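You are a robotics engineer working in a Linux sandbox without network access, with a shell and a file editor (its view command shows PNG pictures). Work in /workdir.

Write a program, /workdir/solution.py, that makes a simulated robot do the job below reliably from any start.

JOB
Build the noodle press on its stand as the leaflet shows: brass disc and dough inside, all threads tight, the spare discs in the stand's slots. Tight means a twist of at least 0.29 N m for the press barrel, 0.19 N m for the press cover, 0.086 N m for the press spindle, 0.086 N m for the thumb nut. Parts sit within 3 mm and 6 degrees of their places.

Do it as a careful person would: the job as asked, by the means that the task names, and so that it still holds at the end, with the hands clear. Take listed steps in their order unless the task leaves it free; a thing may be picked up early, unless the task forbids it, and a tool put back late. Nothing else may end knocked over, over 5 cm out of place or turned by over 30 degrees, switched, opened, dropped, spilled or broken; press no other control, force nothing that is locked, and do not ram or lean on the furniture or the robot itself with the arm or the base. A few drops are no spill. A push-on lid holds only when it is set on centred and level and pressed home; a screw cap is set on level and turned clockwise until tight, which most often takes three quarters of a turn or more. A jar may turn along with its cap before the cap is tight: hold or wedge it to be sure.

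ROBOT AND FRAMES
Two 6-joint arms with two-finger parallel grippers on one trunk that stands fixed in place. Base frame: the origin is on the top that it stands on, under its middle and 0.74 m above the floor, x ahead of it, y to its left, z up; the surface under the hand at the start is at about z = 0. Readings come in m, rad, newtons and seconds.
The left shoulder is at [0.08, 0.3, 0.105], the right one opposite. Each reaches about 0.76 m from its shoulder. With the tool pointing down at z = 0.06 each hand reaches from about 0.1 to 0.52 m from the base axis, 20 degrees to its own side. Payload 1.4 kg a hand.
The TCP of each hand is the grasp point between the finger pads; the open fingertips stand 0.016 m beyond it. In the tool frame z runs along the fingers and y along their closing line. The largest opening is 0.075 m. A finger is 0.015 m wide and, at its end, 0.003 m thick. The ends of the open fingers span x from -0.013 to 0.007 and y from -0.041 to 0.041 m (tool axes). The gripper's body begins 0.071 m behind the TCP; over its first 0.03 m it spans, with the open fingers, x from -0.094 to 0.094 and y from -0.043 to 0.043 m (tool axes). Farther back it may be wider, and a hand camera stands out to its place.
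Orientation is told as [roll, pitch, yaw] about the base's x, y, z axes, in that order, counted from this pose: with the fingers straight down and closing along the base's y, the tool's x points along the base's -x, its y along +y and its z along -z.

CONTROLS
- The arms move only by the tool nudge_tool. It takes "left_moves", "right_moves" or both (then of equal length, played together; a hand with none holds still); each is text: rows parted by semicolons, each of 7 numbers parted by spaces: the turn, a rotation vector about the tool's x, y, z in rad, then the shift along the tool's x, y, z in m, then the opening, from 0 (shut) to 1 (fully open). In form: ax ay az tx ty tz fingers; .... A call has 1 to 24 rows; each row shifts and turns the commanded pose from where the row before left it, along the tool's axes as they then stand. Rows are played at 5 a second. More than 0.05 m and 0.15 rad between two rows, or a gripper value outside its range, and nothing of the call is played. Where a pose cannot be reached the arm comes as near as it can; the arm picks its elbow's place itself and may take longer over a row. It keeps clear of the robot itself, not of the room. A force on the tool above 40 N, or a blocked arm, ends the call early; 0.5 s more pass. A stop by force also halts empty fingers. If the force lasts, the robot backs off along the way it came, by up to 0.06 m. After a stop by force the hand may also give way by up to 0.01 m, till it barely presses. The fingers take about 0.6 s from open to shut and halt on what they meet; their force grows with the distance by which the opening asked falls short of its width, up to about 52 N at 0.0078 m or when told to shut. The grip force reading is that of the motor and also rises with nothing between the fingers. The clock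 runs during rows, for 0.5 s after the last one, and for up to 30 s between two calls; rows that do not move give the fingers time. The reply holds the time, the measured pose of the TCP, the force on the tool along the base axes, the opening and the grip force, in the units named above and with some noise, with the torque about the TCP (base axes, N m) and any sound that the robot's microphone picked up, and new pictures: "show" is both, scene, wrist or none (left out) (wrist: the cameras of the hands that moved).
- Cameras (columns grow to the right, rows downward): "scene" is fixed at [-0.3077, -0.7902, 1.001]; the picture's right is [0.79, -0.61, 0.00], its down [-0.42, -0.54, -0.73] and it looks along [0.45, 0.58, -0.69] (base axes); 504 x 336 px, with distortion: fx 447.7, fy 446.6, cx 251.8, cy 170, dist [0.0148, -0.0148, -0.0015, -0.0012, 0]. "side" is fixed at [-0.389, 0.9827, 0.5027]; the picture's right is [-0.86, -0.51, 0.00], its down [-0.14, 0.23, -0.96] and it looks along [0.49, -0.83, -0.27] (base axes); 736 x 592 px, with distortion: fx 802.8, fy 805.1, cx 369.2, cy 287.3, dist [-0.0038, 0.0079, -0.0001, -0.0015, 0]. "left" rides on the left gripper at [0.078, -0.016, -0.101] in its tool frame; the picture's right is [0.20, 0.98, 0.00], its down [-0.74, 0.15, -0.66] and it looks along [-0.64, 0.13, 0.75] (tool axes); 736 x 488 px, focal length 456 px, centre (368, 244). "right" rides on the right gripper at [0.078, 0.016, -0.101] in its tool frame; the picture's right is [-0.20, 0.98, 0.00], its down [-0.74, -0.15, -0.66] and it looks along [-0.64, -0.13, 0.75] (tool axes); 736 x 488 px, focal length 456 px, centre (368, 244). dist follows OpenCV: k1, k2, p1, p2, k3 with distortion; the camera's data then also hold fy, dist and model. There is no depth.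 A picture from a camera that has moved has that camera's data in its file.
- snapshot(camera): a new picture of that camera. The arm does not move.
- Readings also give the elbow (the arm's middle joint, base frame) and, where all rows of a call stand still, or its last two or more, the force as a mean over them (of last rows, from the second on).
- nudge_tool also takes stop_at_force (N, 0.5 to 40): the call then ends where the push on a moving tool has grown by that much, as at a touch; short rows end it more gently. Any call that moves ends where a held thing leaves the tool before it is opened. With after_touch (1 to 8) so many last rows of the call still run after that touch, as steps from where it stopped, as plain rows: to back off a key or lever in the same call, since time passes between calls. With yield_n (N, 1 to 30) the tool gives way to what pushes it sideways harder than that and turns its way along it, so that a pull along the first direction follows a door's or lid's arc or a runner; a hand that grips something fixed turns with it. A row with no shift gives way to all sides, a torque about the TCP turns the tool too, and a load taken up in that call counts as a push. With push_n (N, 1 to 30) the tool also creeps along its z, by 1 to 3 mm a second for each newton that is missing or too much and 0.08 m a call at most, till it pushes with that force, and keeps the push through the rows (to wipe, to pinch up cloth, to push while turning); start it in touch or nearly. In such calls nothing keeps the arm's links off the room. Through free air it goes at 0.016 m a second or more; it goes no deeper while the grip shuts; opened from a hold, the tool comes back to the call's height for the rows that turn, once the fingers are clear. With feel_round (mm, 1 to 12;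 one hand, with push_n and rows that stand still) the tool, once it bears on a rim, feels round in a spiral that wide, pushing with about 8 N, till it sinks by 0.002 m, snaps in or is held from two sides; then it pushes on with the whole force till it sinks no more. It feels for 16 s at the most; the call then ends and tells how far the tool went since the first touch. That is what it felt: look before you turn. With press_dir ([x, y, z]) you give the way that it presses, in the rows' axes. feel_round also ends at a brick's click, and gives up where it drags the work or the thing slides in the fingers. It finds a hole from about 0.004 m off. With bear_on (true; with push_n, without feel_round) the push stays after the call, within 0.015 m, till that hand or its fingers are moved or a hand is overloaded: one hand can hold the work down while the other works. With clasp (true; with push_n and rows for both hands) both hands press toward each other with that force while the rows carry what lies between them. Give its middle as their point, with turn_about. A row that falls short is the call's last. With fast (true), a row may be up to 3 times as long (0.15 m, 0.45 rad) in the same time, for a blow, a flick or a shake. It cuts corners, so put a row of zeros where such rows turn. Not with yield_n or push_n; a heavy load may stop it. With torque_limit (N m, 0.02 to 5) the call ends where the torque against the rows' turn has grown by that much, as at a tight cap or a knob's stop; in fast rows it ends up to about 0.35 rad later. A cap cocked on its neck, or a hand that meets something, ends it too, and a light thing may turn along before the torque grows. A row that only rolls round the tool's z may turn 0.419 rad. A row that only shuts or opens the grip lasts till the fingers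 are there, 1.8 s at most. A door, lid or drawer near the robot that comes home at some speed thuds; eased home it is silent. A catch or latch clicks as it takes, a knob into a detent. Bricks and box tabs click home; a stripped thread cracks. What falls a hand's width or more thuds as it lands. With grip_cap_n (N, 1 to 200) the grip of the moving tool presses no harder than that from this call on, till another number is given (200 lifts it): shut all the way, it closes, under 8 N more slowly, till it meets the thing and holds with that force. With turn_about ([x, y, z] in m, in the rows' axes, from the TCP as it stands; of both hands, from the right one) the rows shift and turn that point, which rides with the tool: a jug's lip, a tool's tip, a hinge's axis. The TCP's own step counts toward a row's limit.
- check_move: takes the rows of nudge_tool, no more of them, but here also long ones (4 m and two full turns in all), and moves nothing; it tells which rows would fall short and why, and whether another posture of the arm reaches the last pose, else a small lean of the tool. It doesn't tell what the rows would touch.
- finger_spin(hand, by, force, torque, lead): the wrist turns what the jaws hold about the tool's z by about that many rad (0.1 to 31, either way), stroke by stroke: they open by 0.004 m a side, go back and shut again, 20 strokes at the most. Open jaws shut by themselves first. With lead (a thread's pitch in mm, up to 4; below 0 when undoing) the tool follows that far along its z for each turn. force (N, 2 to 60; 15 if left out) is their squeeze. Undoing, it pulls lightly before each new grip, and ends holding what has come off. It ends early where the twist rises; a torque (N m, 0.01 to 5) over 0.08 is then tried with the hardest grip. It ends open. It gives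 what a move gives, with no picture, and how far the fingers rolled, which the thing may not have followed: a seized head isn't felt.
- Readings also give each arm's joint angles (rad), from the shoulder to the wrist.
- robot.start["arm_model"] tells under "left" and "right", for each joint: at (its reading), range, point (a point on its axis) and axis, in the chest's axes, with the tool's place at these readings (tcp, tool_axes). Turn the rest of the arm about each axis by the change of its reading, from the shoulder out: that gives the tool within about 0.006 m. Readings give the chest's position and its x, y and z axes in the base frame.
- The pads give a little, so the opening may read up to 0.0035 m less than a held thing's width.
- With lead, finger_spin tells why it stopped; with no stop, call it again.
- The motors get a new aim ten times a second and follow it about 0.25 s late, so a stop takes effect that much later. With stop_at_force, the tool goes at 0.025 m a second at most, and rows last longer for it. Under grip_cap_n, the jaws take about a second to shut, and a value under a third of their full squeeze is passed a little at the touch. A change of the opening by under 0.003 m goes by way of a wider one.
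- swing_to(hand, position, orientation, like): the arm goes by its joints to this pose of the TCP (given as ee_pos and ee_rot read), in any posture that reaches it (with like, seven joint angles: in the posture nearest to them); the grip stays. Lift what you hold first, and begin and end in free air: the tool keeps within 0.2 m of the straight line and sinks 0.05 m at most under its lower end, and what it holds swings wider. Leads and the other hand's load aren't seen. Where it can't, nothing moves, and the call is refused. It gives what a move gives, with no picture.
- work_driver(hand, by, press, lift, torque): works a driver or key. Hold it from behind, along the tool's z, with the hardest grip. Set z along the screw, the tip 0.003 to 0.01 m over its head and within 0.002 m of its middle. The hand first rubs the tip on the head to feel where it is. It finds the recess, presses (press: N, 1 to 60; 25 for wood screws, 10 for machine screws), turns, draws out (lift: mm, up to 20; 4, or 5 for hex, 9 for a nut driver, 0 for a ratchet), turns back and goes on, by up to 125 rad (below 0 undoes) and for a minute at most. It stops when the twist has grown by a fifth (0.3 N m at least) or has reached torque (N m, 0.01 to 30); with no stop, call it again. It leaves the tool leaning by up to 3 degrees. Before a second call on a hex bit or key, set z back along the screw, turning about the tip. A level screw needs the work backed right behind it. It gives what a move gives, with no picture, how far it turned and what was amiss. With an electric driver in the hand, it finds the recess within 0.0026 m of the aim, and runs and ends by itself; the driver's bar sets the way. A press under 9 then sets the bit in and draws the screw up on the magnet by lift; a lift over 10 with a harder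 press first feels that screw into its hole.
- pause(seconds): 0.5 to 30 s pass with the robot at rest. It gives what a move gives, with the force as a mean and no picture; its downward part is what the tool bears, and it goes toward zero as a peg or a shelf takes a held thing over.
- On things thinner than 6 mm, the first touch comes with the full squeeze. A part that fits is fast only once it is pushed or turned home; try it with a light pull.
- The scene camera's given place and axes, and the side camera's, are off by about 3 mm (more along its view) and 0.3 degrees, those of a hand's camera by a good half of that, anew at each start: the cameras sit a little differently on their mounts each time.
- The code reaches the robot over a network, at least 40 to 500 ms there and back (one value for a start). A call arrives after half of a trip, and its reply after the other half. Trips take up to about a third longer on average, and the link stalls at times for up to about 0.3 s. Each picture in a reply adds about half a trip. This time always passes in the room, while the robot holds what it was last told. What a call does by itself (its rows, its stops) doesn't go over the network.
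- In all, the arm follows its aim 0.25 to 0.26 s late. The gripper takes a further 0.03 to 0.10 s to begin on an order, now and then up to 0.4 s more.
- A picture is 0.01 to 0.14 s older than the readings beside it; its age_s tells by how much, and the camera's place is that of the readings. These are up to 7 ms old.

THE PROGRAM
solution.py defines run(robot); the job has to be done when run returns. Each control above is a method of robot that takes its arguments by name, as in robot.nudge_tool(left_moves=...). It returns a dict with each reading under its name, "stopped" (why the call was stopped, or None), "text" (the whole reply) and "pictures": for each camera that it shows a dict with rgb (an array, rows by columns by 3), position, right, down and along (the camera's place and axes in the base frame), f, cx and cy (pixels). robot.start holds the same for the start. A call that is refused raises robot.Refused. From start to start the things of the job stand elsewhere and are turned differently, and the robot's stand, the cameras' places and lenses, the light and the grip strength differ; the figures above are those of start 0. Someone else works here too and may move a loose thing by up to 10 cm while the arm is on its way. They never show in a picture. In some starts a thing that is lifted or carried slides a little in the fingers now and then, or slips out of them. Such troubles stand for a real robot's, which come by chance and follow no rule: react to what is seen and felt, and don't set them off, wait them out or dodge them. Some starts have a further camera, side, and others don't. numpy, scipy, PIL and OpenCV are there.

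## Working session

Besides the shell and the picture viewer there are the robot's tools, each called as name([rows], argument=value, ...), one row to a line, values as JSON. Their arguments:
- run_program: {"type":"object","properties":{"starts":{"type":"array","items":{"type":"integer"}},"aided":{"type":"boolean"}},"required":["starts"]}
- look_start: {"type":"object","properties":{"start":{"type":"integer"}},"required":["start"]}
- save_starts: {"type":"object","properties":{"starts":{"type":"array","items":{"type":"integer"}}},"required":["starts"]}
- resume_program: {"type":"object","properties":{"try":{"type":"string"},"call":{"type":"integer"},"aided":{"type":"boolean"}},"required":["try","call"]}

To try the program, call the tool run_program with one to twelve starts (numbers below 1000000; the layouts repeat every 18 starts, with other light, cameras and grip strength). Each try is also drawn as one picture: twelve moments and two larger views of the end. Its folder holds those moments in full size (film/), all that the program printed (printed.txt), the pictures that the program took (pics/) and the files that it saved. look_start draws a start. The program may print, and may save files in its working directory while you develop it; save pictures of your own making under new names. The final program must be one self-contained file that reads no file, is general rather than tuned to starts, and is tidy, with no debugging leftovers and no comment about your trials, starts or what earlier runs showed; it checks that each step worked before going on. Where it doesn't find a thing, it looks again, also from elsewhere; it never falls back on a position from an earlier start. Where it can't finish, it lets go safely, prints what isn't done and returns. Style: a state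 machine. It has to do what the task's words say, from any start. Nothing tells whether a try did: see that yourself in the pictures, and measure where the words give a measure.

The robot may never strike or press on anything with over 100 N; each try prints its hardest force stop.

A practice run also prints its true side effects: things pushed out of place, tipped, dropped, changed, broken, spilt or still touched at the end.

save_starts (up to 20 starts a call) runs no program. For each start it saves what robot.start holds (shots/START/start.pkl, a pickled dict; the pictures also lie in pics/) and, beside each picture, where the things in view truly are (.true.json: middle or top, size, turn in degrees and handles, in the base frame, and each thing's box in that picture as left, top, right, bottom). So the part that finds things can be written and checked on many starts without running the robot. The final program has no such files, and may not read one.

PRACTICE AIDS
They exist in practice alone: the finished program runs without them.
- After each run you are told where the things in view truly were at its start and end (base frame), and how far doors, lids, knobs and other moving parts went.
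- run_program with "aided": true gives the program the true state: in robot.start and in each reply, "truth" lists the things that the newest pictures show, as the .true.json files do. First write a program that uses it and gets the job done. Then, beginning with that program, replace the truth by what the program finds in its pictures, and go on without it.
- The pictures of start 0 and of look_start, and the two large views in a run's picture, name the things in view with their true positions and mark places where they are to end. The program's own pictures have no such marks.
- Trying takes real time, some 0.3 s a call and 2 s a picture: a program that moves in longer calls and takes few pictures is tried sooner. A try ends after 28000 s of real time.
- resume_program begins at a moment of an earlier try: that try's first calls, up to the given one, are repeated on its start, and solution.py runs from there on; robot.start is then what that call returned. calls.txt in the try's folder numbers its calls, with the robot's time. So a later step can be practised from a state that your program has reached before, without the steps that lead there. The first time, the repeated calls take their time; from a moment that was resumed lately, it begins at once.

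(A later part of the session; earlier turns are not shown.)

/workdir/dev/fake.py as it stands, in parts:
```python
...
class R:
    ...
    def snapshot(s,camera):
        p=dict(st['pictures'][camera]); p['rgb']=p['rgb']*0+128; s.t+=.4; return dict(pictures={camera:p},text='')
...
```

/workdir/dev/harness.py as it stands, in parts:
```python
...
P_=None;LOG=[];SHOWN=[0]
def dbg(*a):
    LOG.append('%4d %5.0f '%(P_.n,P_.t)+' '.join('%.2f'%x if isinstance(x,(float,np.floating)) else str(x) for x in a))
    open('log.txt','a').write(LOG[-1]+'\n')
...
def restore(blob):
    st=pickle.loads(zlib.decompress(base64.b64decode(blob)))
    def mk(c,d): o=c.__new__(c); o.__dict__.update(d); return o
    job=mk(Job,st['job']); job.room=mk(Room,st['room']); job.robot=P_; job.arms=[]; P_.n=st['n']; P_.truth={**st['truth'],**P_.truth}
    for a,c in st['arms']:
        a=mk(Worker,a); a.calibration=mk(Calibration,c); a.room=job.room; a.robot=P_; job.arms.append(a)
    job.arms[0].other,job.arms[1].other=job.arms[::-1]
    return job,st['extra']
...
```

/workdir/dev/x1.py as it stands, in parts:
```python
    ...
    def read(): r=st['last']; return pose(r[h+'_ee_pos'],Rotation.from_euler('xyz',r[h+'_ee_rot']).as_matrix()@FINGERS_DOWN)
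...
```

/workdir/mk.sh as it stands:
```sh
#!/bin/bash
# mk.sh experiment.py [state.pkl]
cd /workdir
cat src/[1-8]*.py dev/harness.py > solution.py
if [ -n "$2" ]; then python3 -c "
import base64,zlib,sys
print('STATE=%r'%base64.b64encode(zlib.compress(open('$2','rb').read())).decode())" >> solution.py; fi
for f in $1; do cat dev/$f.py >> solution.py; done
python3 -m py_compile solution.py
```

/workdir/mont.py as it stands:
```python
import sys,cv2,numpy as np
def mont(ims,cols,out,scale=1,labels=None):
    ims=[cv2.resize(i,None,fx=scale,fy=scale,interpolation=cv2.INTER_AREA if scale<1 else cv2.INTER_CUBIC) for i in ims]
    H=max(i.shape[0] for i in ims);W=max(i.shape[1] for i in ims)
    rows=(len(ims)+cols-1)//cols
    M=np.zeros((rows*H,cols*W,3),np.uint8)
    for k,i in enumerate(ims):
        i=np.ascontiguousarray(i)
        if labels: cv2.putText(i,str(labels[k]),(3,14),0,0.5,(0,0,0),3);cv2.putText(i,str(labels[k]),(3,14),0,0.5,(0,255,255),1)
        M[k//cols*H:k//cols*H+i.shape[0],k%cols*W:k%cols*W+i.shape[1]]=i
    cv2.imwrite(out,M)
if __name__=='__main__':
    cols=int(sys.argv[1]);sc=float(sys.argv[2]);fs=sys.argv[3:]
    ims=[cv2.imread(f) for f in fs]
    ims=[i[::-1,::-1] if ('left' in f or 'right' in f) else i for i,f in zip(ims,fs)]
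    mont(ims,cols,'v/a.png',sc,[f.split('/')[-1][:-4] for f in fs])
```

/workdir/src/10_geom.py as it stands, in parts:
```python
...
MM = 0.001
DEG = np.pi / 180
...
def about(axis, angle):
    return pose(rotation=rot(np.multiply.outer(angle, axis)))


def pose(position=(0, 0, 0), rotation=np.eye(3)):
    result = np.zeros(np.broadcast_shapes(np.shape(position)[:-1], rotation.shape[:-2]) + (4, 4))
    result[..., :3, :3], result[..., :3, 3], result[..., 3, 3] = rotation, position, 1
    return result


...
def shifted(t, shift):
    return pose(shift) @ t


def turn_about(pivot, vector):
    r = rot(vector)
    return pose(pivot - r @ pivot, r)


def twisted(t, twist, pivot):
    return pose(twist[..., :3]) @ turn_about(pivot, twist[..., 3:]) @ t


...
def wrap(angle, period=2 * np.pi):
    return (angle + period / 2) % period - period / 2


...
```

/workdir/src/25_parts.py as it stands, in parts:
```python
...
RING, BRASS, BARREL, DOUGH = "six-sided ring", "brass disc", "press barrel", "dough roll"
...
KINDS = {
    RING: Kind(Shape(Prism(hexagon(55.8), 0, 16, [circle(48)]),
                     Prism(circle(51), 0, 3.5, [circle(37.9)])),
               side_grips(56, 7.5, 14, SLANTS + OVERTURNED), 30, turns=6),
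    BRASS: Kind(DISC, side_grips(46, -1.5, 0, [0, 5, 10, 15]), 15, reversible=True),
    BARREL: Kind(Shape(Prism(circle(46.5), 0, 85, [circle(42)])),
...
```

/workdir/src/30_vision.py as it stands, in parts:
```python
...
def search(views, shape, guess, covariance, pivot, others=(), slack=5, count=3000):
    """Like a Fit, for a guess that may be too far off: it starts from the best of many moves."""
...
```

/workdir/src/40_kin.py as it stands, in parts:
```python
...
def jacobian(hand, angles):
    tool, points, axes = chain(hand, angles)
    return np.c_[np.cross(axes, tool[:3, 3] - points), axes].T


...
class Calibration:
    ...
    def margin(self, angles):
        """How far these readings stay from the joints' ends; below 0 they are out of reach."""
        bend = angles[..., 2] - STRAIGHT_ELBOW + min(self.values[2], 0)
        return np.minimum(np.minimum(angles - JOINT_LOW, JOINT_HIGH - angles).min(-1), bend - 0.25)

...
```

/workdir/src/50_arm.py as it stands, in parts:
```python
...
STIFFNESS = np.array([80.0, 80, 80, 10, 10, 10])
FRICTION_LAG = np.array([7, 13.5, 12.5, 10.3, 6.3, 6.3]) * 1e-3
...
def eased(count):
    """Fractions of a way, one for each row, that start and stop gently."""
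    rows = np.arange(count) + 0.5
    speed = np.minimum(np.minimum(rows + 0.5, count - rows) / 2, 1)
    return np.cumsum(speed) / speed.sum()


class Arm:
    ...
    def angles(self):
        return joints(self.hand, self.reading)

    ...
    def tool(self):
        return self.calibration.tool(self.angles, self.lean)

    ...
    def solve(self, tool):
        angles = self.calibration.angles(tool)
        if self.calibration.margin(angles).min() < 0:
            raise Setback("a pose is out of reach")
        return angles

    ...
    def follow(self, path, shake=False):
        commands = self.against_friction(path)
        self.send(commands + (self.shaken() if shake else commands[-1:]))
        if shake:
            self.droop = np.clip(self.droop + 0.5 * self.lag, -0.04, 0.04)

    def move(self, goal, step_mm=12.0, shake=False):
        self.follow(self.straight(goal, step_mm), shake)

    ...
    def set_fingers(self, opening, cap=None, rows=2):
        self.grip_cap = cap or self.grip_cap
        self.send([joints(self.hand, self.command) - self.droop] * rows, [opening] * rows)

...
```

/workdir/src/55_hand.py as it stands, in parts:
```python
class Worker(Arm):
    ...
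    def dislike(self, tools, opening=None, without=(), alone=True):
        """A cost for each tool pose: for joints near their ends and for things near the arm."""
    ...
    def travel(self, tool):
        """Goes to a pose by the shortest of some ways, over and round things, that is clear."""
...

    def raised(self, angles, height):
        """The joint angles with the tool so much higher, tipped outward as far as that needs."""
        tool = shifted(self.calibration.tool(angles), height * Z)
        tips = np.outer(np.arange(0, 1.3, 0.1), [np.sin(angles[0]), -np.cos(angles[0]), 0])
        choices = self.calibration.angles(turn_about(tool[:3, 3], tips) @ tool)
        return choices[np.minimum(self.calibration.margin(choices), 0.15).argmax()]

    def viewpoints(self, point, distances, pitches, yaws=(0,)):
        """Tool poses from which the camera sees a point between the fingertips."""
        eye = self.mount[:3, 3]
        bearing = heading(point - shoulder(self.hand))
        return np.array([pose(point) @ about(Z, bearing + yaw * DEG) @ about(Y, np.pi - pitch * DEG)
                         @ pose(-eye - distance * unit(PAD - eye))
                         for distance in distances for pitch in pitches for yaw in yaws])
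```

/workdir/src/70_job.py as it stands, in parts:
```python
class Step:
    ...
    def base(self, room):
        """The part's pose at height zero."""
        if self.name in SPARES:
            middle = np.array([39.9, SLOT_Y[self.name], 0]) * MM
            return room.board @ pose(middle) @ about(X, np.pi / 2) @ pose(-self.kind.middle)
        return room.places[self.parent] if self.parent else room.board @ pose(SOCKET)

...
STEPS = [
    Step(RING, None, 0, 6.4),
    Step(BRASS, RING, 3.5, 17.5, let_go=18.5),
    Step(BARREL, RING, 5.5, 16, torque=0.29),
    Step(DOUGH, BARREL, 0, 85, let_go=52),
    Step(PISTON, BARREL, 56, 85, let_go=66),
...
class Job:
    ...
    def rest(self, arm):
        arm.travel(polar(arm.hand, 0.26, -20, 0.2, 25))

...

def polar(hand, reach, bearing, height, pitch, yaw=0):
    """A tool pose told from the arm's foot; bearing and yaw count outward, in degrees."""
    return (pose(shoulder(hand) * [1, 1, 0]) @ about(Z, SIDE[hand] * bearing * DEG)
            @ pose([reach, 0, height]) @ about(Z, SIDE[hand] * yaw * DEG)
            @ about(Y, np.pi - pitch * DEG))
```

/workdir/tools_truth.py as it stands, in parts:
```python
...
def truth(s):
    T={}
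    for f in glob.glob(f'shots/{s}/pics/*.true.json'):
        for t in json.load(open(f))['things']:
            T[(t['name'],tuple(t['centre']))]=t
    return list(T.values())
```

run_program(starts=[13,11,1], aided=true)

```text
start 13: the program ran to its end; ended at 277 s after 145 calls; force stops 0; side effects: wj sev barrel is still touched; picture: runs/011_start13/film.png
truly, at the start (base frame, m): six-sided ring middle [0.335, 0.144, 0.02], turned -41.0 degrees; brass disc middle [0.35, 0.065, 0.021], turned -90.0 degrees; steel disc middle [0.251, -0.13, 0.035], turned 180.0 degrees; copper disc middle [0.251, -0.07, 0.035], turned 180.0 degrees; black disc middle [0.251, -0.1, 0.035], turned 180.0 degrees; dough roll middle [0.231, -0.03, 0.04], turned 37.0 degrees; piston middle [0.227, 0.151, 0.024], turned -64.0 degrees; cross handle middle [0.295, -0.355, 0.025], turned 0.0 degrees; press barrel middle [0.155, 0.08, 0.043], turned -75.0 degrees; press cover middle [0.413, -0.298, 0.025], turned 10.0 degrees; press spindle middle [0.425, -0.355, 0.064], turned -90.0 degrees; thumb nut middle [0.433, -0.416, 0.01], turned -61.0 degrees; egg pakoda middle [0.368, 0.371, 0.025], turned 160.0 degrees; egg pakoda middle [0.444, 0.371, 0.025], turned -60.0 degrees; platter middle [0.45, 0.41, 0.006], turned -90.0 degrees; red chutney pot middle [0.528, 0.371, 0.026], turned -90.0 degrees
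truly, at the end (base frame, m): six-sided ring middle [0.38, -0.076, 0.046], turned -90.0 degrees; brass disc middle [0.379, -0.076, 0.042], turned -104.0 degrees; steel disc middle [0.251, -0.13, 0.035], turned 180.0 degrees; copper disc middle [0.251, -0.07, 0.035], turned -180.0 degrees; black disc middle [0.251, -0.1, 0.035], turned -180.0 degrees; dough roll middle [0.231, -0.03, 0.04], turned 36.0 degrees; piston middle [0.227, 0.151, 0.024], turned -64.0 degrees; cross handle middle [0.295, -0.355, 0.025], turned 0.0 degrees; press barrel middle [0.38, -0.076, 0.091], turned -125.0 degrees; press cover middle [0.413, -0.298, 0.025], turned 10.0 degrees; press spindle middle [0.425, -0.355, 0.064], turned -90.0 degrees; thumb nut middle [0.433, -0.416, 0.01], turned -61.0 degrees; press stand middle [0.38, -0.12, 0.031], turned -90.0 degrees; bamboo parts board middle [0.34, -0.1, 0.02], turned -90.0 degrees; noodle press leaflet middle [0.602, -0.038, 0.133], turned -92.0 degrees; egg pakoda middle [0.368, 0.371, 0.025], turned 160.0 degrees
 145   276 CHECKPOINT inserted
 145   276 real 295.36 cpu 13.64

start 11: the program ran to its end; ended at 298 s after 151 calls; force stops 0; side effects: wj sev barrel is still touched; picture: runs/011_start11/film.png
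truly, at the start (base frame, m): six-sided ring middle [0.162, -0.003, 0.008], turned -85.0 degrees; brass disc middle [0.35, 0.115, 0.021], turned -90.0 degrees; steel disc middle [0.251, -0.08, 0.035], turned -180.0 degrees; copper disc middle [0.251, -0.02, 0.035], turned -180.0 degrees; black disc middle [0.251, -0.05, 0.035], turned -180.0 degrees; dough roll middle [0.186, 0.143, 0.028], turned -178.0 degrees; piston middle [0.22, 0.225, 0.024], turned -143.0 degrees; cross handle middle [0.295, -0.305, 0.025], turned 0.0 degrees; press barrel middle [0.331, 0.189, 0.055], turned 23.0 degrees; press cover middle [0.161, -0.082, 0.013], turned 160.0 degrees; press spindle middle [0.425, -0.305, 0.064], turned -90.0 degrees; thumb nut middle [0.238, -0.166, 0.022], turned 49.0 degrees; egg pakoda middle [0.368, 0.421, 0.025], turned 160.0 degrees; egg pakoda middle [0.444, 0.421, 0.025], turned -60.0 degrees; red chutney pot middle [0.528, 0.421, 0.026], turned -90.0 degrees; platter middle [0.45, 0.46, 0.006], turned -90.0 degrees
truly, at the end (base frame, m): six-sided ring middle [0.381, -0.025, 0.046], turned -89.0 degrees; brass disc middle [0.381, -0.026, 0.042], turned -74.0 degrees; steel disc middle [0.251, -0.08, 0.035], turned -180.0 degrees; copper disc middle [0.251, -0.02, 0.035], turned -180.0 degrees; black disc middle [0.251, -0.05, 0.035], turned 180.0 degrees; dough roll middle [0.186, 0.143, 0.028], turned -178.0 degrees; piston middle [0.22, 0.225, 0.024], turned -143.0 degrees; cross handle middle [0.295, -0.305, 0.025], turned 0.0 degrees; press barrel middle [0.381, -0.025, 0.091], turned -1.0 degrees; press cover middle [0.161, -0.082, 0.013], turned 160.0 degrees; press spindle middle [0.425, -0.305, 0.064], turned -90.0 degrees; thumb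 nut middle [0.238, -0.166, 0.022], turned 49.0 degrees; press stand middle [0.38, -0.07, 0.031], turned -90.0 degrees; bamboo parts board middle [0.34, -0.05, 0.02], turned -90.0 degrees; noodle press leaflet middle [0.596, -0.094, 0.133], turned -86.0 degrees
 151   297 CHECKPOINT inserted
 151   297 real 321.20 cpu 13.97

start 1: the program ran to its end; ended at 232 s after 140 calls; force stops 0; side effects: wj sev barrel is still touched; picture: runs/011_start1/film.png
truly, at the start (base frame, m): six-sided ring middle [0.268, 0.303, 0.02], turned -175.0 degrees; brass disc middle [0.35, 0.215, 0.021], turned -90.0 degrees; steel disc middle [0.251, 0.02, 0.035], turned -180.0 degrees; copper disc middle [0.251, 0.08, 0.035], turned 180.0 degrees; black disc middle [0.251, 0.05, 0.035], turned 180.0 degrees; dough roll middle [0.422, 0.393, 0.028], turned -56.0 degrees; piston middle [0.154, 0.2, 0.012], turned -20.0 degrees; cross handle middle [0.295, -0.205, 0.025], turned 0.0 degrees; press barrel middle [0.287, 0.378, 0.043], turned -86.0 degrees; press cover middle [0.153, -0.073, 0.013], turned 166.0 degrees; press spindle middle [0.425, -0.205, 0.064], turned -90.0 degrees; thumb nut middle [0.273, -0.043, 0.022], turned 153.0 degrees; egg pakoda middle [0.368, 0.521, 0.025], turned 160.0 degrees; egg pakoda middle [0.444, 0.521, 0.025], turned -60.0 degrees; bamboo parts board middle [0.34, 0.05, 0.02], turned -90.0 degrees; red chutney pot middle [0.528, 0.521, 0.026], turned -90.0 degrees
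truly, at the end (base frame, m): six-sided ring middle [0.381, 0.075, 0.046], turned 90.0 degrees; brass disc middle [0.381, 0.076, 0.042], turned -105.0 degrees; steel disc middle [0.251, 0.02, 0.035], turned 180.0 degrees; copper disc middle [0.251, 0.08, 0.035], turned 180.0 degrees; black disc middle [0.251, 0.05, 0.035], turned 180.0 degrees; dough roll middle [0.422, 0.393, 0.028], turned -56.0 degrees; piston middle [0.154, 0.2, 0.012], turned -20.0 degrees; cross handle middle [0.295, -0.205, 0.025], turned 0.0 degrees; press barrel middle [0.381, 0.075, 0.091], turned -135.0 degrees; press cover middle [0.153, -0.073, 0.013], turned 166.0 degrees; press spindle middle [0.425, -0.205, 0.064], turned -90.0 degrees; thumb nut middle [0.273, -0.043, 0.022], turned 153.0 degrees; press stand middle [0.38, 0.03, 0.031], turned -90.0 degrees; bamboo parts board middle [0.34, 0.05, 0.02], turned -90.0 degrees; noodle press leaflet middle [0.59, 0.072, 0.133], turned -89.0 degrees
 140   232 CHECKPOINT inserted
 140   232 real 255.36 cpu 12.35
```

```bash
cd /workdir && grep -v "cal \|choices" runs/011_start13/log.txt | cut -c1-170 | head -120; wc -l runs/011_start13/calls.txt; tail -3 runs/011_start13/calls.txt | cut -c1-200
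```

```text
  32    51 CHECKPOINT surveyed
  32    51 == six-sided ring left
  38    58 refit six-sided ring 0.57 279 [ 3.38 -0.96 -0.26  0.03 -0.2   0.44] [338.38 143.04  11.74]
  40    63 refit six-sided ring 0.48 273 [ 2.06 -0.74 -0.03 -0.22 -0.28 -0.04] [340.44 142.3   11.71]
  42    70 at grip [-0.39  0.56 -0.19 -0.11  0.01 -0.02]
  43    72 width 55.70 27.60
  45    74 in hand 0.43 237 [ 0.17  0.38  0.07  0.2  -0.16  0.03] width 55.70
  45    74 aim cost 0.84
  52    89 in hand 0.48 231 [ 0.26  0.09  0.    0.27  4.43 -0.49] width 55.70
  52    89   parent 0.56 387 [ 0.22 -0.24  0.07 -0.12  0.07 -0.09]
  52    89   parent 0.56 539 [ 1.24 -0.6   0.34 -0.01 -0.21 -0.08]
  52    89   sight 0.48 495 [-0.05  0.01 -0.28  0.1  -0.17  0.01] off [-0.8   2.08  4.92] [ 2.71 -4.13]
  57   100 in hand 0.51 230 [-0.08 -0.11  0.12 -0.31  0.18  0.38] width 55.70
  57   100   parent 0.53 404 [-0.6  -0.92  0.15  0.02  0.05 -0.2 ]
  57   100   parent 0.55 552 [ 1.08 -0.54  0.5   0.02 -0.13 -0.1 ]
  57   100   sight 0.50 507 [ 0.69  0.8  -0.22 -0.21  0.04  0.22] off [-0.26  1.08  8.52] [-0.01 -0.44]
  60   104 in hand 0.51 231 [-0.06 -0.02  0.08 -0.14  0.06  0.09] width 55.70
  60   104   parent 0.53 401 [-0.01  0.    0.15 -0.03  0.08 -0.05]
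  60   104   parent 0.55 552 [ 0.86 -0.43  0.43  0.03 -0.08 -0.07]
  60   104   sight 0.51 506 [ 0.02 -0.04 -0.16  0.04  0.08  0.05] off [-1.1   0.1  10.11] [-0.03 -0.65]
  60   104 CHECKPOINT aimed
  61   109 down 6.4 [-0.34 -0.4   7.69] [-0.    0.13] lag [ 0.22  0.93  0.71 -0.64  0.34 -0.72]
  62   112 down 4.4 [ 0.21 -0.25  5.29] [-0.13  0.12] lag [ 0.04  1.07 -0.45  0.91 -0.03  0.28]
  63   115 down 2.4 [0.64 0.94 2.3 ] [-0.12  0.08] lag [-0.68  1.88 -3.58  2.86 -0.7  -0.83]
  64   118 down 0.4 [-0.82 -0.58  1.21] [ 0.18 -0.06] lag [ 0.57 -1.12  3.75 -3.67  0.36 -0.87]
  65   121 down -1.6 [-0.52 -1.21  0.13] [-0.25  0.19] lag [ 1.18  1.94 -0.54  1.31 -0.91 -0.82]
  66   124 down -3.6 [-0.12 -0.92  0.29] [-0.11  0.33] lag [ 0.11  2.38  2.83 -2.32  1.15  0.11]
  68   124 in hand 0.45 231 [ 0.79 -0.15 -0.9   0.19 -0.21  0.03] width 55.70
  68   124   parent 0.52 375 [-0.14 -0.24  0.1  -0.03  0.14 -0.17]
  68   124   parent 0.55 538 [ 1.01 -0.41  0.62  0.04 -0.04 -0.06]
  68   124   sight 0.47 414 [ 0.82 -0.65 -0.64 -0.13 -0.34  0.09] off [ 0.03 -0.52  0.17] [-0.53  0.74]
  68   124   TRUTH six-sided ring [380. -75.  46.] yaw -90.00 tilt 1 [38. 55.]
  73   130 refit six-sided ring 0.47 457 [-0.44 -0.8   0.15 -0.35  0.09 -0.13] [379.56 -75.8   38.15]
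  73   130   TRUTH six-sided ring [380. -76.  46.] yaw -90.00 tilt 0 [38. 54.]
  73   130 CHECKPOINT released
  73   130 == brass disc right
  79   140 refit brass disc 0.73 118 [-0.56 -0.36  0.66  0.25 -0.01 -0.18] [349.44  64.64  20.66]
  81   145 refit brass disc 0.78 116 [-0.67  0.21 -0.05 -0.06  0.01 -0.  ] [348.77  64.84  20.61]
  84   155 at grip [ 0.37 -0.35 -0.73 -0.07 -0.03 -0.09]
  85   158 width 45.30 15.10
  87   160 in hand 0.76 89 [-0.3  -0.45 -0.03 -0.31  0.01  0.14] width 45.30
  87   160 aim cost 1.17
  93   172 in hand 0.72 89 [ 0.16  0.08 -0.24 -0.07  0.05  0.11] width 45.30
  93   172   parent 0.56 124 [ 0.35 -0.48 -0.46  0.1  -0.01 -0.06]
  93   172   parent 0.44 156 [-0.07  0.68  0.43 -0.04 -0.17  0.07]
  93   172   sight 0.50 207 [-0.01  0.6   0.12 -0.02 -0.18 -0.04] off [ 0.36  0.85 21.92] [-0.23  0.2 ]
  96   176 in hand 0.68 89 [ 0.15  0.12 -0.3  -0.34  0.04  0.35] width 45.30
  96   176   parent 0.60 129 [-0.11 -0.01 -0.6   0.13 -0.06  0.04]
  96   176   parent 0.45 159 [0.06 0.57 1.02 0.11 0.06 0.05]
  96   176   sight 0.43 209 [ 1.2   0.31 -0.52 -0.34 -0.72 -0.02] off [ 1.35 -0.21 20.94] [-0.3   0.31]
  99   181 in hand 0.68 89 [-0.1  -0.07  0.19  0.22 -0.1   0.1 ] width 45.30
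  99   181   parent 0.58 130 [-0.11  0.05 -0.35  0.14 -0.11  0.04]
  99   181   parent 0.46 161 [-0.14  0.79  1.2   0.08  0.09  0.07]
  99   181   sight 0.46 207 [ 0.95  0.21 -0.53 -0.26 -0.49  0.  ] off [-0.75 -0.19 21.7 ] [0.13 0.46]
  99   181 CHECKPOINT aimed
 100   185 down 17.5 [-0.39  0.05 18.18] [0.05 0.4 ] lag [-0.47  0.8   0.31 -0.84  0.27 -0.98]
 101   188 down 15.5 [ 0.25  1.27 17.67] [-0.   -0.02] lag [-0.08  1.32  2.57 -0.89 -1.7   0.04]
 103   188 in hand 0.61 89 [ 0.31  0.1  -0.57 -0.28  0.18 -0.03] width 45.30
 103   188   parent 0.62 136 [-0.17 -0.02 -0.69  0.08 -0.09  0.01]
 103   188   parent 0.41 168 [0.05 0.78 1.47 0.08 0.09 0.08]
 103   188   sight 0.40 207 [ 1.33  0.36 -0.5  -0.21 -0.74 -0.  ] off [ 0.19  1.31 18.3 ] [ 0.03 -0.22]
 103   188   TRUTH brass disc [380. -75.  57.] yaw -104.00 tilt 0 [56. 58.]
 108   195 refit brass disc 0.55 74 [-2.3   0.66  0.7   0.24 -2.94 -0.  ] [377.26 -75.14  42.35]
 108   195   TRUTH brass disc [379. -75.  42.] yaw -104.00 tilt 0 [41. 43.]
 108   195 CHECKPOINT released
 108   195 == press barrel right
 114   205 refit press barrel 0.60 238 [-1.3  -0.57  1.64  0.53  0.14 -0.01] [153.7   79.43   2.14]
 116   210 refit press barrel 0.62 263 [-0.14  0.   -0.63  0.06  0.15  0.04] [153.56  79.43   1.52]
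 118   217 at grip [-0.19  0.19 -0.55 -0.03  0.    0.06]
 119   219 width 46.60 43.10
 121   221 in hand 0.62 204 [-0.29  0.46  0.11 -0.18 -0.11 -0.23] width 46.60
 121   221 aim cost 0.10
 128   237 in hand 0.68 200 [ 1.68  0.14  2.66  0.14 -0.44 -0.07] width 46.50
 128   237   parent 0.56 88 [ 0.12  0.42 -0.85  0.09  0.01  0.07]
 128   237   parent 0.50 122 [-0.22  1.08  0.87  0.03 -0.24  0.03]
 128   237   sight 0.32 481 [ 0.6  -0.19 -0.05 -0.54  0.38  0.47] off [-3.17 -2.71 15.84] [0.55 1.29]
 133   248 in hand 0.66 201 [-0.02 -0.01  0.04 -0.06 -0.01 -0.17] width 46.50
 133   248   parent 0.57 85 [ 0.41  0.2  -0.79  0.22  0.    0.07]
 133   248   parent 0.46 113 [0.44 0.58 2.05 0.16 0.07 0.01]
 133   248   sight 0.37 444 [-0.05  0.18 -1.53 -0.21  1.21  0.22] off [-1.25  0.79 15.05] [1.4  0.14]
 137   255 in hand 0.67 199 [ 0.08  0.02 -0.1  -0.02  0.03 -0.11] width 46.50
 137   255   parent 0.60 86 [ 0.31  0.17 -0.85  0.2   0.01  0.07]
 137   255   parent 0.50 136 [0.39 0.81 1.91 0.08 0.04 0.06]
 137   255   sight 0.38 484 [ 0.72  0.53 -0.06 -0.25  0.08  0.32] off [-0.08 -0.22 21.8 ] [-0.97  0.58]
 137   255 CHECKPOINT aimed
 138   260 down 16.0 [ 2.08  0.75 16.08] [-0.02  0.32] lag [ 0.38 -3.03  4.8  -0.28  0.26  0.04]
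 139   263 down 14.0 [-0.66  0.56 14.15] [0.23 0.27] lag [-0.21 -0.29  0.82 -0.92 -0.83  0.67]
 140   266 down 12.0 [-0.9   0.85 11.77] [0.22 0.27] lag [-0.57 -0.12 -0.22 -0.05 -0.87  0.53]
 141   269 down 10.0 [ 0.83 -0.59 10.74] [-0.05  0.29] lag [ 0.76  0.93  0.    0.54  0.17 -0.34]
 142   272 down 8.0 [ 0.72 -0.51 10.47] [-0.16  0.24] lag [ 0.57  2.03  1.78 -1.35  0.34 -0.18]
 143   276 down 6.0 [ 0.46 -0.36 10.27] [-0.17  0.15] lag [ 0.62  2.68  4.41 -4.07 -0.35 -1.21]
 145   276 in hand 0.52 209 [-1.9  -0.01  1.98 -0.4  -1.25 -0.04] width 46.50
 145   276   parent 0.57 110 [ 0.53 -0.7  -0.88  0.03 -0.07  0.03]
 145   276   parent 0.52 129 [ 0.31  0.9   1.82 -0.14 -0.09  0.07]
 145   276   sight 0.38 425 [-2.19 -0.69  1.59 -0.69  0.58  0.16] off [ 0.68  0.71 10.52] [-0.58 -0.36]
 145   276   TRUTH press barrel [380. -76.  91.] yaw -125.00 tilt 0 [ 48. 133.]
 145   276 CHECKPOINT inserted
 145   276 real 295.36 cpu 13.64
145 runs/011_start13/calls.txt
143 275.5 s nudge_tool
144 275.9 s snapshot
145 276.4 s snapshot
```

```bash
cd /workdir && cat > dm.py <<'E'
# dm.py run pattern [cols] [scale]: montage of debug crops
import sys,glob,cv2,re
from mont import mont
fs=[f for r in sys.argv[1].split(',') for f in sorted(glob.glob(f'runs/{r}/d*.jpg')) if re.search(sys.argv[2],f.split('/')[-1])]
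ims=[]
for f in fs:
    im=cv2.imread(f); ims+=[im[:,k:k+320] for k in range(0,im.shape[1],320)]
print(len(ims)); mont(ims[-36:],int(sys.argv[3]) if len(sys.argv)>3 else 4,'v/a.png',float(sys.argv[4]) if len(sys.argv)>4 else 1)
E
python3 dm.py 011_start13 sight 6 0.7
```

```text
24
```

View /workdir/v/a.png

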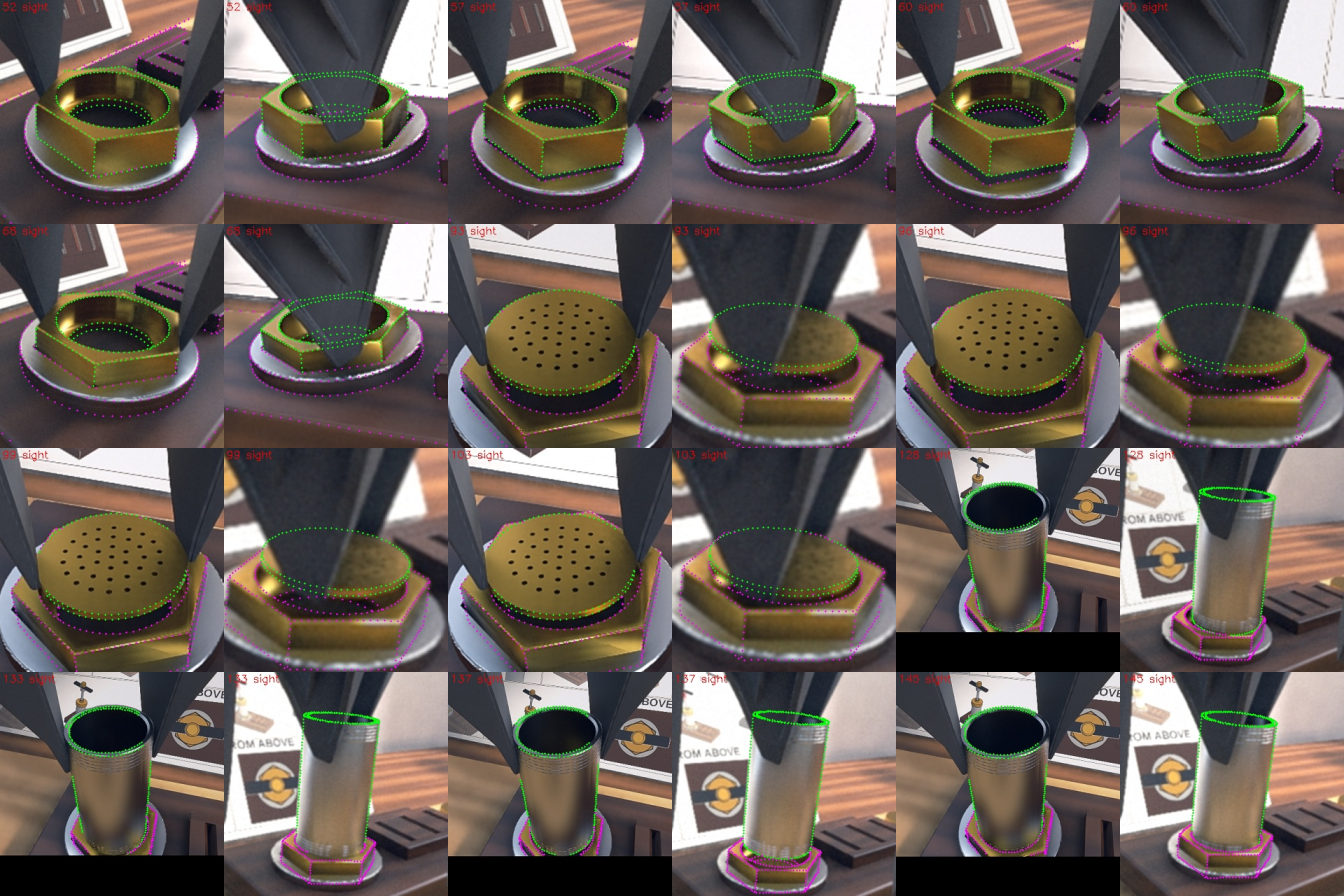

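```bash
cd /workdir && for s in 11 1; do grep "sight\|==\|TRUTH\|at grip\|refit" runs/011_start$s/log.txt | cut -c1-150; done; grep "cal left" runs/011_start13/log.txt | head -12
```

```text
  32    53 == six-sided ring left
  38    60 refit six-sided ring 0.57 279 [ 0.42  0.33  0.39 -0.18  0.11  0.55] [162.42  -2.67   0.39]
  40    65 refit six-sided ring 0.53 273 [-0.86 -0.25 -0.06 -0.23 -0.21 -0.04] [161.57  -2.93   0.33]
  42    72 at grip [-0.39  0.87 -0.05  0.04  0.04  0.  ]
  52    92   sight 0.50 514 [ 0.39 -0.03 -0.01  0.09  0.16  0.08] off [0.17 1.18 7.83] [ 0.42 -0.6 ]
  57   103   sight 0.53 512 [ 0.13 -0.02 -0.07  0.01  0.12 -0.06] off [-0.2   0.68  9.53] [0.11 0.01]
  62   114   sight 0.54 513 [-0.49 -0.69 -0.43 -0.05  0.07 -0.04] off [-0.08  0.02 10.47] [-0.06 -0.08]
  70   134   sight 0.48 422 [ 1.25 -0.39 -0.67 -0.23 -0.11  0.08] off [ 1.08 -0.26 -0.16] [-0.22  0.37]
  70   134   TRUTH six-sided ring [381. -25.  46.] yaw -90.00 tilt 0 [38. 54.]
  75   141 refit six-sided ring 0.50 462 [ 0.8  -0.3  -0.02 -0.31  0.07  0.05] [380.8  -25.3   37.98]
  75   141   TRUTH six-sided ring [381. -26.  46.] yaw -90.00 tilt 0 [38. 54.]
  75   141 == brass disc left
  81   150 refit brass disc 0.66 93 [-0.05  1.13  0.61 -0.3  -0.06 -0.05] [349.95 116.13  20.61]
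  83   154 refit brass disc 0.72 92 [-0.06  0.15 -0.01  0.15  0.15 -0.05] [349.89 116.28  20.59]
  86   164 at grip [ 1.92  0.09  0.46 -0.12 -0.24  0.11]
  96   184   sight 0.55 210 [ 0.94 -0.29 -0.52  0.15 -0.38  0.01] off [ 0.62 -0.78 22.36] [-0.01  0.08]
  99   189   sight 0.54 210 [ 1.48 -0.34 -0.71 -0.13 -0.64  0.03] off [ 0.07 -0.76 21.36] [-0.02  0.57]
 104   199   sight 0.54 210 [ 0.89 -0.5  -0.83 -0.06 -0.47 -0.04] off [-0.92  0.11 20.42] [0.17 0.09]
 108   208   sight 0.41 210 [ 0.72 -0.33 -0.49 -0.24 -0.32 -0.01] off [ 0.37 -1.52 17.13] [-0.13  1.2 ]
 108   208   TRUTH brass disc [381. -27.  56.] yaw -75.00 tilt 1 [54. 57.]
 113   214 refit brass disc 0.61 74 [ 0.    0.59 -0.48 -0.01  0.29 -0.12] [380.81 -24.7   41.  ]
 113   214   TRUTH brass disc [381. -25.  42.] yaw -74.00 tilt 0 [41. 43.]
 113   214 == press barrel left
 119   224 refit press barrel 0.61 227 [-0.92  1.4   0.77  0.01 -0.04  2.02] [330.08 190.4   13.27]
 121   228 refit press barrel 0.59 256 [-0.09 -0.89 -0.83  0.05 -0.06  0.29] [329.99 189.51  12.45]
 124   238 at grip [-0.07 -0.01 -0.28  0.18  0.18  0.05]
 134   258   sight 0.40 476 [-0.47 -1.55 -0.51  0.19 -0.05 -0.19] off [-3.    2.02 16.05] [ 0.7  -0.52]
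 139   269   sight 0.42 475 [ 0.18 -0.81 -0.2   0.12  0.04 -0.09] off [-0.75  1.72 19.5 ] [ 0.54 -0.  ]
 143   277   sight 0.42 475 [ 0.56 -0.16 -0.34  0.06  0.02 -0.12] off [-0.11  0.49 19.26] [0.09 0.39]
 151   297   sight 0.41 415 [-2.92  1.35  0.7   0.35  0.67 -0.07] off [-0.11  0.08 10.29] [0.13 0.09]
 151   297   TRUTH press barrel [381. -25.  91.] yaw -1.00 tilt 0 [ 48. 133.]
  32    42 == six-sided ring left
  38    48 refit six-sided ring 0.61 258 [ 0.23 -0.41 -0.28  0.42 -0.51  0.58] [268.23 302.59  11.72]
  40    52 refit six-sided ring 0.52 267 [ 0.19  1.48  0.16 -0.03  0.28  0.11] [268.41 304.07  11.87]
  42    58 at grip [ 0.53  0.59 -0.19  0.08 -0.08 -0.04]
  52    77   sight 0.57 481 [ 0.17 -0.25 -0.27 -0.07  0.06  0.2 ] off [-2.86  0.81  8.  ] [ 0.79 -0.42]
  57    86   sight 0.58 481 [ 0.41 -0.12 -0.31 -0.13  0.07  0.19] off [ 0.09 -0.02  9.79] [0.12 0.04]
  65   105   sight 0.53 384 [ 0.56 -1.29 -0.68 -0.05 -0.23 -0.01] off [ 0.48 -0.9   0.12] [-0.39  0.51]
  65   105   TRUTH six-sided ring [380.  74.  46.] yaw 90.00 tilt 0 [38. 55.]
  70   110 refit six-sided ring 0.53 427 [-0.4   0.79  0.26 -0.    0.13 -0.46] [379.6   75.79  38.26]
  70   110   TRUTH six-sided ring [380.  75.  46.] yaw 89.00 tilt 0 [38. 54.]
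  70   110 == brass disc left
  76   117 refit brass disc 0.74 118 [-0.68 -0.06  0.76  0.09 -0.39  0.18] [349.32 214.94  20.76]
  78   120 refit brass disc 0.75 116 [-0.45 -1.14 -0.16  0.1   0.13  0.08] [348.88 213.79  20.6 ]
  81   129 at grip [ 0.93 -0.48  0.43  0.02 -0.2  -0.  ]
  91   147   sight 0.61 212 [ 0.56  0.81 -0.36  0.01 -0.1  -0.01] off [ 0.74  1.54 21.46] [-0.21  0.08]
  94   150   sight 0.62 212 [ 1.03  1.07 -0.81  0.33 -0.6  -0.02] off [-0.69  0.45 21.08] [ 0.33 -0.16]
  97   154   sight 0.63 212 [ 0.6   0.25 -0.8  -0.06 -0.64 -0.01] off [-0.58  0.19 21.24] [0.26 0.15]
 101   160   sight 0.49 212 [ 0.98  0.32 -0.92 -0.39 -0.29 -0.03] off [ 1.1   0.47 17.38] [-0.48 -0.32]
 101   160   TRUTH brass disc [381.  75.  56.] yaw -106.00 tilt 0 [55. 57.]
 106   166 refit brass disc 0.58 66 [-0.06  0.5   0.15 -1.38 -0.5   0.1 ] [379.54  76.29  41.91]
 106   166   TRUTH brass disc [380.  76.  42.] yaw -105.00 tilt 0 [41. 43.]
 106   166 == press barrel left
 112   173 refit press barrel 0.61 214 [-3.39 -2.35 -0.68 -0.33  1.57  0.46] [283.61 375.65  -0.18]
 114   177 refit press barrel 0.66 256 [ 1.78  1.    1.45  0.74 -1.73 -0.  ] [285.39 376.64   1.27]
 117   186 at grip [ 0.8  -0.43  0.62  0.12 -0.12 -0.08]
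 127   204   sight 0.58 339 [ 0.4   0.88 -0.26 -0.07 -0.02  0.17] off [-1.12  3.52 16.86] [ 0.55 -0.4 ]
 132   213   sight 0.54 336 [-0.12 -0.05  0.1   0.05 -0.11  0.17] off [ 0.21  0.06 19.38] [ 0.05 -0.16]
 140   232   sight 0.58 328 [-0.73  0.6   0.02  0.04 -0.04 -0.01] off [ 0.01 -0.08 10.36] [-0.28  0.2 ]
 140   232   TRUTH press barrel [381.  75.  91.] yaw -135.00 tilt 0 [ 48. 133.]
  10    14 cal left 0.49 459 [ 3.5   2.63  0.92  0.99  0.33 -1.17]
  12    17 cal left 0.56 176 [ 0.45  0.96 -0.46  0.41 -0.07  0.  ]
  14    20 cal left 0.57 785 [-2.69  0.92 -1.2   0.14 -0.1  -0.18]
  16    23 cal left 0.55 641 [ 1.49  0.09 -1.03  0.03 -0.   -0.03]
  18    27 cal left 0.55 616 [-0.8   1.04  1.03  0.   -0.5   0.06]
  20    31 cal left 0.55 248 [-1.59  0.44  0.19 -0.02  0.01  0.18]
  38    58 cal left 0.41 96 [-2.62  0.62 -0.61  0.39 -0.17 -0.06]
  40    63 cal left 0.51 49 [-3.83  1.51 -0.45  0.12  0.01 -0.04]
  45    74 cal left 0.48 60 [-1.4   0.47 -0.8   0.11  0.23  0.02]
  51    89 cal left 0.56 387 [-0.72  0.75 -1.73  0.37  0.12  0.09]
  56   100 cal left 0.53 405 [ 0.52  1.55 -0.26  0.04 -0.07  0.24]
  59   104 cal left 0.54 400 [-0.01  0.08 -0.29  0.05 -0.09  0.07]
```

```bash
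cd /workdir && python3 - <<'E'
p='src/70_job.py'; s=open(p).read()
s=s.replace('''

def polar(''','''
    def choose_stroke(self, name):
        """The arm, the grip, its width and the angle of the widest stroke that turns a part."""
        kind, choices = KINDS[name], []
        yaws = np.arange(0, -720, -10) * DEG
        for arm in self.arms:
            for grip, width, cost in kind.grips:
                family = about(Z, yaws[:36]) @ grip
                costs = np.tile(arm.dislike(pose(self.room.places[name][:3, 3]) @ family, width + 10 * MM), 2)
                for steps in range(4, 16):
                    worst = np.array([costs[i:i + steps + 1].max() for i in range(36)])
                    choices.append((cost + worst.min() + 20 / steps, arm, family[worst.argmin()],
                                    width, -yaws[steps]))
        cost, *choice = min(choices, key=lambda choice: choice[0])
        dbg("stroke", cost, choice[0].hand, "pitch", np.arccos(-choice[1][2, 2]) / DEG, choice[3] / DEG)
        return choice

    def stroke(self, arm, start, centre, angle, sink):
        """Turns the tool clockwise about an upright axis; gives the torque that it then bears."""
        twist = np.r_[-sink * Z, -angle * Z]
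        path = arm.solve(twisted(start, np.outer(eased(int(angle / 0.14 + 2.5)), twist), centre))
        arm.follow(path)
        rates = np.linalg.solve(jacobian(arm.hand, arm.angles),
                                np.r_[np.cross(-Z, arm.tool[:3, 3] - centre), -Z])
        dbg("   lag", arm.lag * 1e3, "rates", rates, "read", arm.reply[arm.hand + "_torque"], "w", arm.width / MM, arm.reply[arm.hand + "_grasp_force"])
        return (arm.lag + np.sign(path[-1] - path[-2]) * 0 - FRICTION_LAG * np.sign(rates)) * STIFFNESS @ rates


def polar(''')
open(p,'w').write(s)
E
cat > dev/x4.py <<'E'
def screw(job,step,arm,base,held,squeezes):
    name=step.name; c=base[:3,3]
    def rep(tq):
        P_.snapshot(camera='scene'); t=P_.truth[name]; dbg('torque',tq,'yaw',t['yaw'],np.array(t['foot_top_z'])*1e3,t['tilt'],t['centre'],[(n[-5:],P_.truth[n]['yaw']) for n in ('press stand',RING,step.parent)])
    start=shifted(arm.tool,-2*MM*Z); ang=0.3
    while ang<1.6 and arm.calibration.margin(arm.calibration.angles(turn_about(c,-(ang+.1)*Z)@start))>0.06: ang+=.1
    dbg('first',ang/DEG); arm.grip_cap=squeezes[0]; rep(job.stroke(arm,start,c,ang,1*MM))
    arm.move(arm.tool); arm.set_fingers(arm.width+10*MM,rows=3); arm.load=None
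    job.room.places[name]=pose([c[0],c[1],P_.truth[name]['foot_top_z'][0]]); job.room.mounted.append(name)
    arm.move(shifted(arm.tool,0.035*Z),10)
    a2,grip,width,ang=job.choose_stroke(name)
    if a2 is not arm: job.rest(arm)
    arm=a2; arm.opening=width+10*MM; arm.travel(shifted(job.room.places[name]@grip,0.035*Z))
    k=0
    for i in range(24):
        pl=pose([c[0],c[1],P_.truth[name]['foot_top_z'][0]]); job.room.places[name]=pl; y0=P_.truth[name]['yaw']
        arm.move(pl@grip,8,shake=True); arm.set_fingers(0,squeezes[k],rows=3)
        rep(job.stroke(arm,pl@grip,c,ang,1*MM)); turned=wrap((y0-P_.truth[name]['yaw'])*DEG)
        dbg('  squeeze',squeezes[k],'turned',turned/DEG)
        arm.move(arm.tool); arm.set_fingers(width+10*MM,rows=2)
        if turned<0.5*ang: k+=1
        if k==len(squeezes): break
        arm.follow(arm.solve(twisted(pl@grip,np.outer(1-eased(int(ang/.14+2.5)),np.r_[0,0,0,-ang*Z]),c)))
    arm.move(shifted(arm.tool,0.035*Z),10)
def main(robot):
    job,(i,hand,base,held)=restore(STATE); arm=job.arms[hand=='right']
    screw(job,STEPS[i],arm,base,held,[8,12,18,26,36,52])
E
./mk.sh "x3 x4" runs/011_start1/state_140.pkl
```

```text
(no output)
```

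resume_program(try="011_start1", call=140, aided=true)

```text
start 1: the program ran to its end; ended at 239 s after 4 calls; force stops 0; side effects: none; picture: runs/012_start1/film.png
truly, at the start (base frame, m): six-sided ring middle [0.268, 0.303, 0.02], turned -175.0 degrees; brass disc middle [0.35, 0.215, 0.021], turned -90.0 degrees; steel disc middle [0.251, 0.02, 0.035], turned -180.0 degrees; copper disc middle [0.251, 0.08, 0.035], turned 180.0 degrees; black disc middle [0.251, 0.05, 0.035], turned 180.0 degrees; dough roll middle [0.422, 0.393, 0.028], turned -56.0 degrees; piston middle [0.154, 0.2, 0.012], turned -20.0 degrees; cross handle middle [0.295, -0.205, 0.025], turned 0.0 degrees; press barrel middle [0.287, 0.378, 0.043], turned -86.0 degrees; press cover middle [0.153, -0.073, 0.013], turned 166.0 degrees; press spindle middle [0.425, -0.205, 0.064], turned -90.0 degrees; thumb nut middle [0.273, -0.043, 0.022], turned 153.0 degrees; egg pakoda middle [0.368, 0.521, 0.025], turned 160.0 degrees; egg pakoda middle [0.444, 0.521, 0.025], turned -60.0 degrees; bamboo parts board middle [0.34, 0.05, 0.02], turned -90.0 degrees; red chutney pot middle [0.528, 0.521, 0.026], turned -90.0 degrees
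truly, at the end (base frame, m): six-sided ring middle [0.38, 0.075, 0.046], turned 87.0 degrees; brass disc middle [0.38, 0.076, 0.042], turned -108.0 degrees; steel disc middle [0.251, 0.02, 0.035], turned 180.0 degrees; copper disc middle [0.251, 0.08, 0.035], turned 180.0 degrees; black disc middle [0.251, 0.05, 0.035], turned -180.0 degrees; dough roll middle [0.422, 0.393, 0.028], turned -56.0 degrees; piston middle [0.154, 0.2, 0.012], turned -20.0 degrees; cross handle middle [0.295, -0.205, 0.025], turned 0.0 degrees; press barrel middle [0.38, 0.075, 0.09], turned 146.0 degrees; press cover middle [0.153, -0.073, 0.013], turned 166.0 degrees; press spindle middle [0.425, -0.205, 0.064], turned -90.0 degrees; thumb nut middle [0.273, -0.043, 0.022], turned 153.0 degrees; press stand middle [0.38, 0.03, 0.031], turned -90.0 degrees; bamboo parts board middle [0.34, 0.05, 0.02], turned -90.0 degrees; noodle press leaflet middle [0.59, 0.072, 0.133], turned -89.0 degrees
~~~^^^^^^^^^^^^^^^^^^^^^^^^^^^^^^^^^^^^^^^^^^^^^^^
  File "solution.py", line 1309, in screw
    arm.move(shifted(arm.tool,0.035*Z),10)
    ~~~~~~~~^^^^^^^^^^^^^^^^^^^^^^^^^^^^^^
  File "solution.py", line 850, in move
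    self.follow(self.straight(goal, step_mm), shake)
                ~~~~~~~~~~~~~^^^^^^^^^^^^^^^
  File "solution.py", line 831, in straight
    return self.solve(twisted(start, np.outer(eased(int(count + 2)), way), start[:3, 3]))
           ~~~~~~~~~~^^^^^^^^^^^^^^^^^^^^^^^^^^^^^^^^^^^^^^^^^^^^^^^^^^^^^^^^^^^^^^^^^^^^
  File "solution.py", line 784, in solve
    raise Setback("a pose is out of reach")
<run_path>.Setback: a pose is out of reach

 144   239 real 10.30 cpu 0.92
```

```bash
cd /workdir; d=$(ls -d runs/* | tail -1); cut -c1-200 $d/log.txt
```

```text
 140   232 first 80.21
 141   236    lag [  2.83  13.97  -3.11   9.3   -9.37 -21.18] rates [-0.01  0.25 -0.38  0.52 -0.02 -1.06] read [0.0, 0.05, 0.05] w 45.20 11.20
 142   236 torque -0.13 yaw 146.00 [ 48. 133.] 0 [0.38, 0.075, 0.09] [('stand', -90.0), (' ring', 87.0), (' ring', 87.0)]
 144   239 Traceback (most recent call last):
  File "solution.py", line 1266, in run
    try: main(P_)
         ~~~~^^^^
  File "solution.py", line 1326, in main
    screw(job,STEPS[i],arm,base,held,[8,12,18,26,36,52])
    ~~~~~^^^^^^^^^^^^^^^^^^^^^^^^^^^^^^^^^^^^^^^^^^^^^^^
  File "solution.py", line 1309, in screw
    arm.move(shifted(arm.tool,0.035*Z),10)
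    ~~~~~~~~^^^^^^^^^^^^^^^^^^^^^^^^^^^^^^
  File "solution.py", line 850, in move
    self.follow(self.straight(goal, step_mm), shake)
                ~~~~~~~~~~~~~^^^^^^^^^^^^^^^
  File "solution.py", line 831, in straight
    return self.solve(twisted(start, np.outer(eased(int(count + 2)), way), start[:3, 3]))
           ~~~~~~~~~~^^^^^^^^^^^^^^^^^^^^^^^^^^^^^^^^^^^^^^^^^^^^^^^^^^^^^^^^^^^^^^^^^^^^
  File "solution.py", line 784, in solve
    raise Setback("a pose is out of reach")
<run_path>.Setback: a pose is out of reach

 144   239 real 10.30 cpu 0.92
```

```bash
cd /workdir && wc -l src/*.py | tail -12 && python3 - <<'E'
p='src/55_hand.py'; s=open(p).read()
s=s.replace('''    def viewpoints''','''    def lift(self, height):
        heights = eased(int(height / 0.009 + 2)) * height
        self.follow([self.raised(self.aim, up, min(self.calibration.margin(self.aim), 0.05))
                     for up in heights])

    def viewpoints''')
s=s.replace("def raised(self, angles, height):","def raised(self, angles, height, margin=0.15):").replace("np.arange(0, 1.3, 0.1)","np.arange(0, 1.3, 0.02)").replace("margin(choices), 0.15)","margin(choices), margin)")
open(p,'w').write(s)
p='dev/x4.py'; s=open(p).read()
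s=s.replace("arm.move(shifted(arm.tool,0.035*Z),10)","arm.lift(0.035)")
open(p,'w').write(s)
p='dev/harness.py'; s=open(p).read()
s=s.replace("[-700:]","[-250:]")
open(p,'w').write(s)
E
./mk.sh "x3 x4" runs/011_start1/state_140.pkl
```

```text
   76 src/10_geom.py
  161 src/20_shapes.py
   94 src/25_parts.py
  180 src/30_vision.py
   36 src/35_fingers.py
  122 src/40_kin.py
   52 src/45_room.py
  168 src/50_arm.py
   92 src/55_hand.py
  225 src/70_job.py
 1206 total
```

resume_program(try="011_start1", call=140, aided=true)

```text
start 1: the program ran to its end; ended at 438 s after 72 calls; force stops 0; side effects: wj sev barrel is still touched; picture: runs/013_start1/film.png
truly, at the start (base frame, m): six-sided ring middle [0.268, 0.303, 0.02], turned -175.0 degrees; brass disc middle [0.35, 0.215, 0.021], turned -90.0 degrees; steel disc middle [0.251, 0.02, 0.035], turned -180.0 degrees; copper disc middle [0.251, 0.08, 0.035], turned 180.0 degrees; black disc middle [0.251, 0.05, 0.035], turned 180.0 degrees; dough roll middle [0.422, 0.393, 0.028], turned -56.0 degrees; piston middle [0.154, 0.2, 0.012], turned -20.0 degrees; cross handle middle [0.295, -0.205, 0.025], turned 0.0 degrees; press barrel middle [0.287, 0.378, 0.043], turned -86.0 degrees; press cover middle [0.153, -0.073, 0.013], turned 166.0 degrees; press spindle middle [0.425, -0.205, 0.064], turned -90.0 degrees; thumb nut middle [0.273, -0.043, 0.022], turned 153.0 degrees; egg pakoda middle [0.368, 0.521, 0.025], turned 160.0 degrees; egg pakoda middle [0.444, 0.521, 0.025], turned -60.0 degrees; bamboo parts board middle [0.34, 0.05, 0.02], turned -90.0 degrees; red chutney pot middle [0.528, 0.521, 0.026], turned -90.0 degrees
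truly, at the end (base frame, m): six-sided ring middle [0.385, 0.089, 0.046], turned 61.0 degrees; steel disc middle [0.251, 0.021, 0.035], turned -179.0 degrees; copper disc middle [0.251, 0.081, 0.035], turned -180.0 degrees; black disc middle [0.251, 0.051, 0.035], turned -179.0 degrees; dough roll middle [0.422, 0.393, 0.028], turned -56.0 degrees; piston middle [0.154, 0.2, 0.012], turned -20.0 degrees; cross handle middle [0.295, -0.204, 0.025], turned 0.0 degrees; press barrel middle [0.384, 0.09, 0.086], turned 1.0 degrees; press cover middle [0.153, -0.073, 0.013], turned 166.0 degrees; press spindle middle [0.425, -0.204, 0.064], turned -90.0 degrees; thumb nut middle [0.268, -0.042, 0.022], turned 164.0 degrees; press stand middle [0.363, 0.049, 0.031], turned -119.0 degrees; bamboo parts board middle [0.34, 0.051, 0.02], turned -90.0 degrees; noodle press leaflet middle [0.59, 0.072, 0.133], turned -89.0 degrees
e Setback("the %s arm stopped: %s" % (self.hand, self.reply["stopped"]))
<run_path>.Setback: the left arm stopped: stopped in row 8 (left hand): the held thing left the tool; the commanded pose is now the measured one

 212   438 real 304.32 cpu 1.39
```

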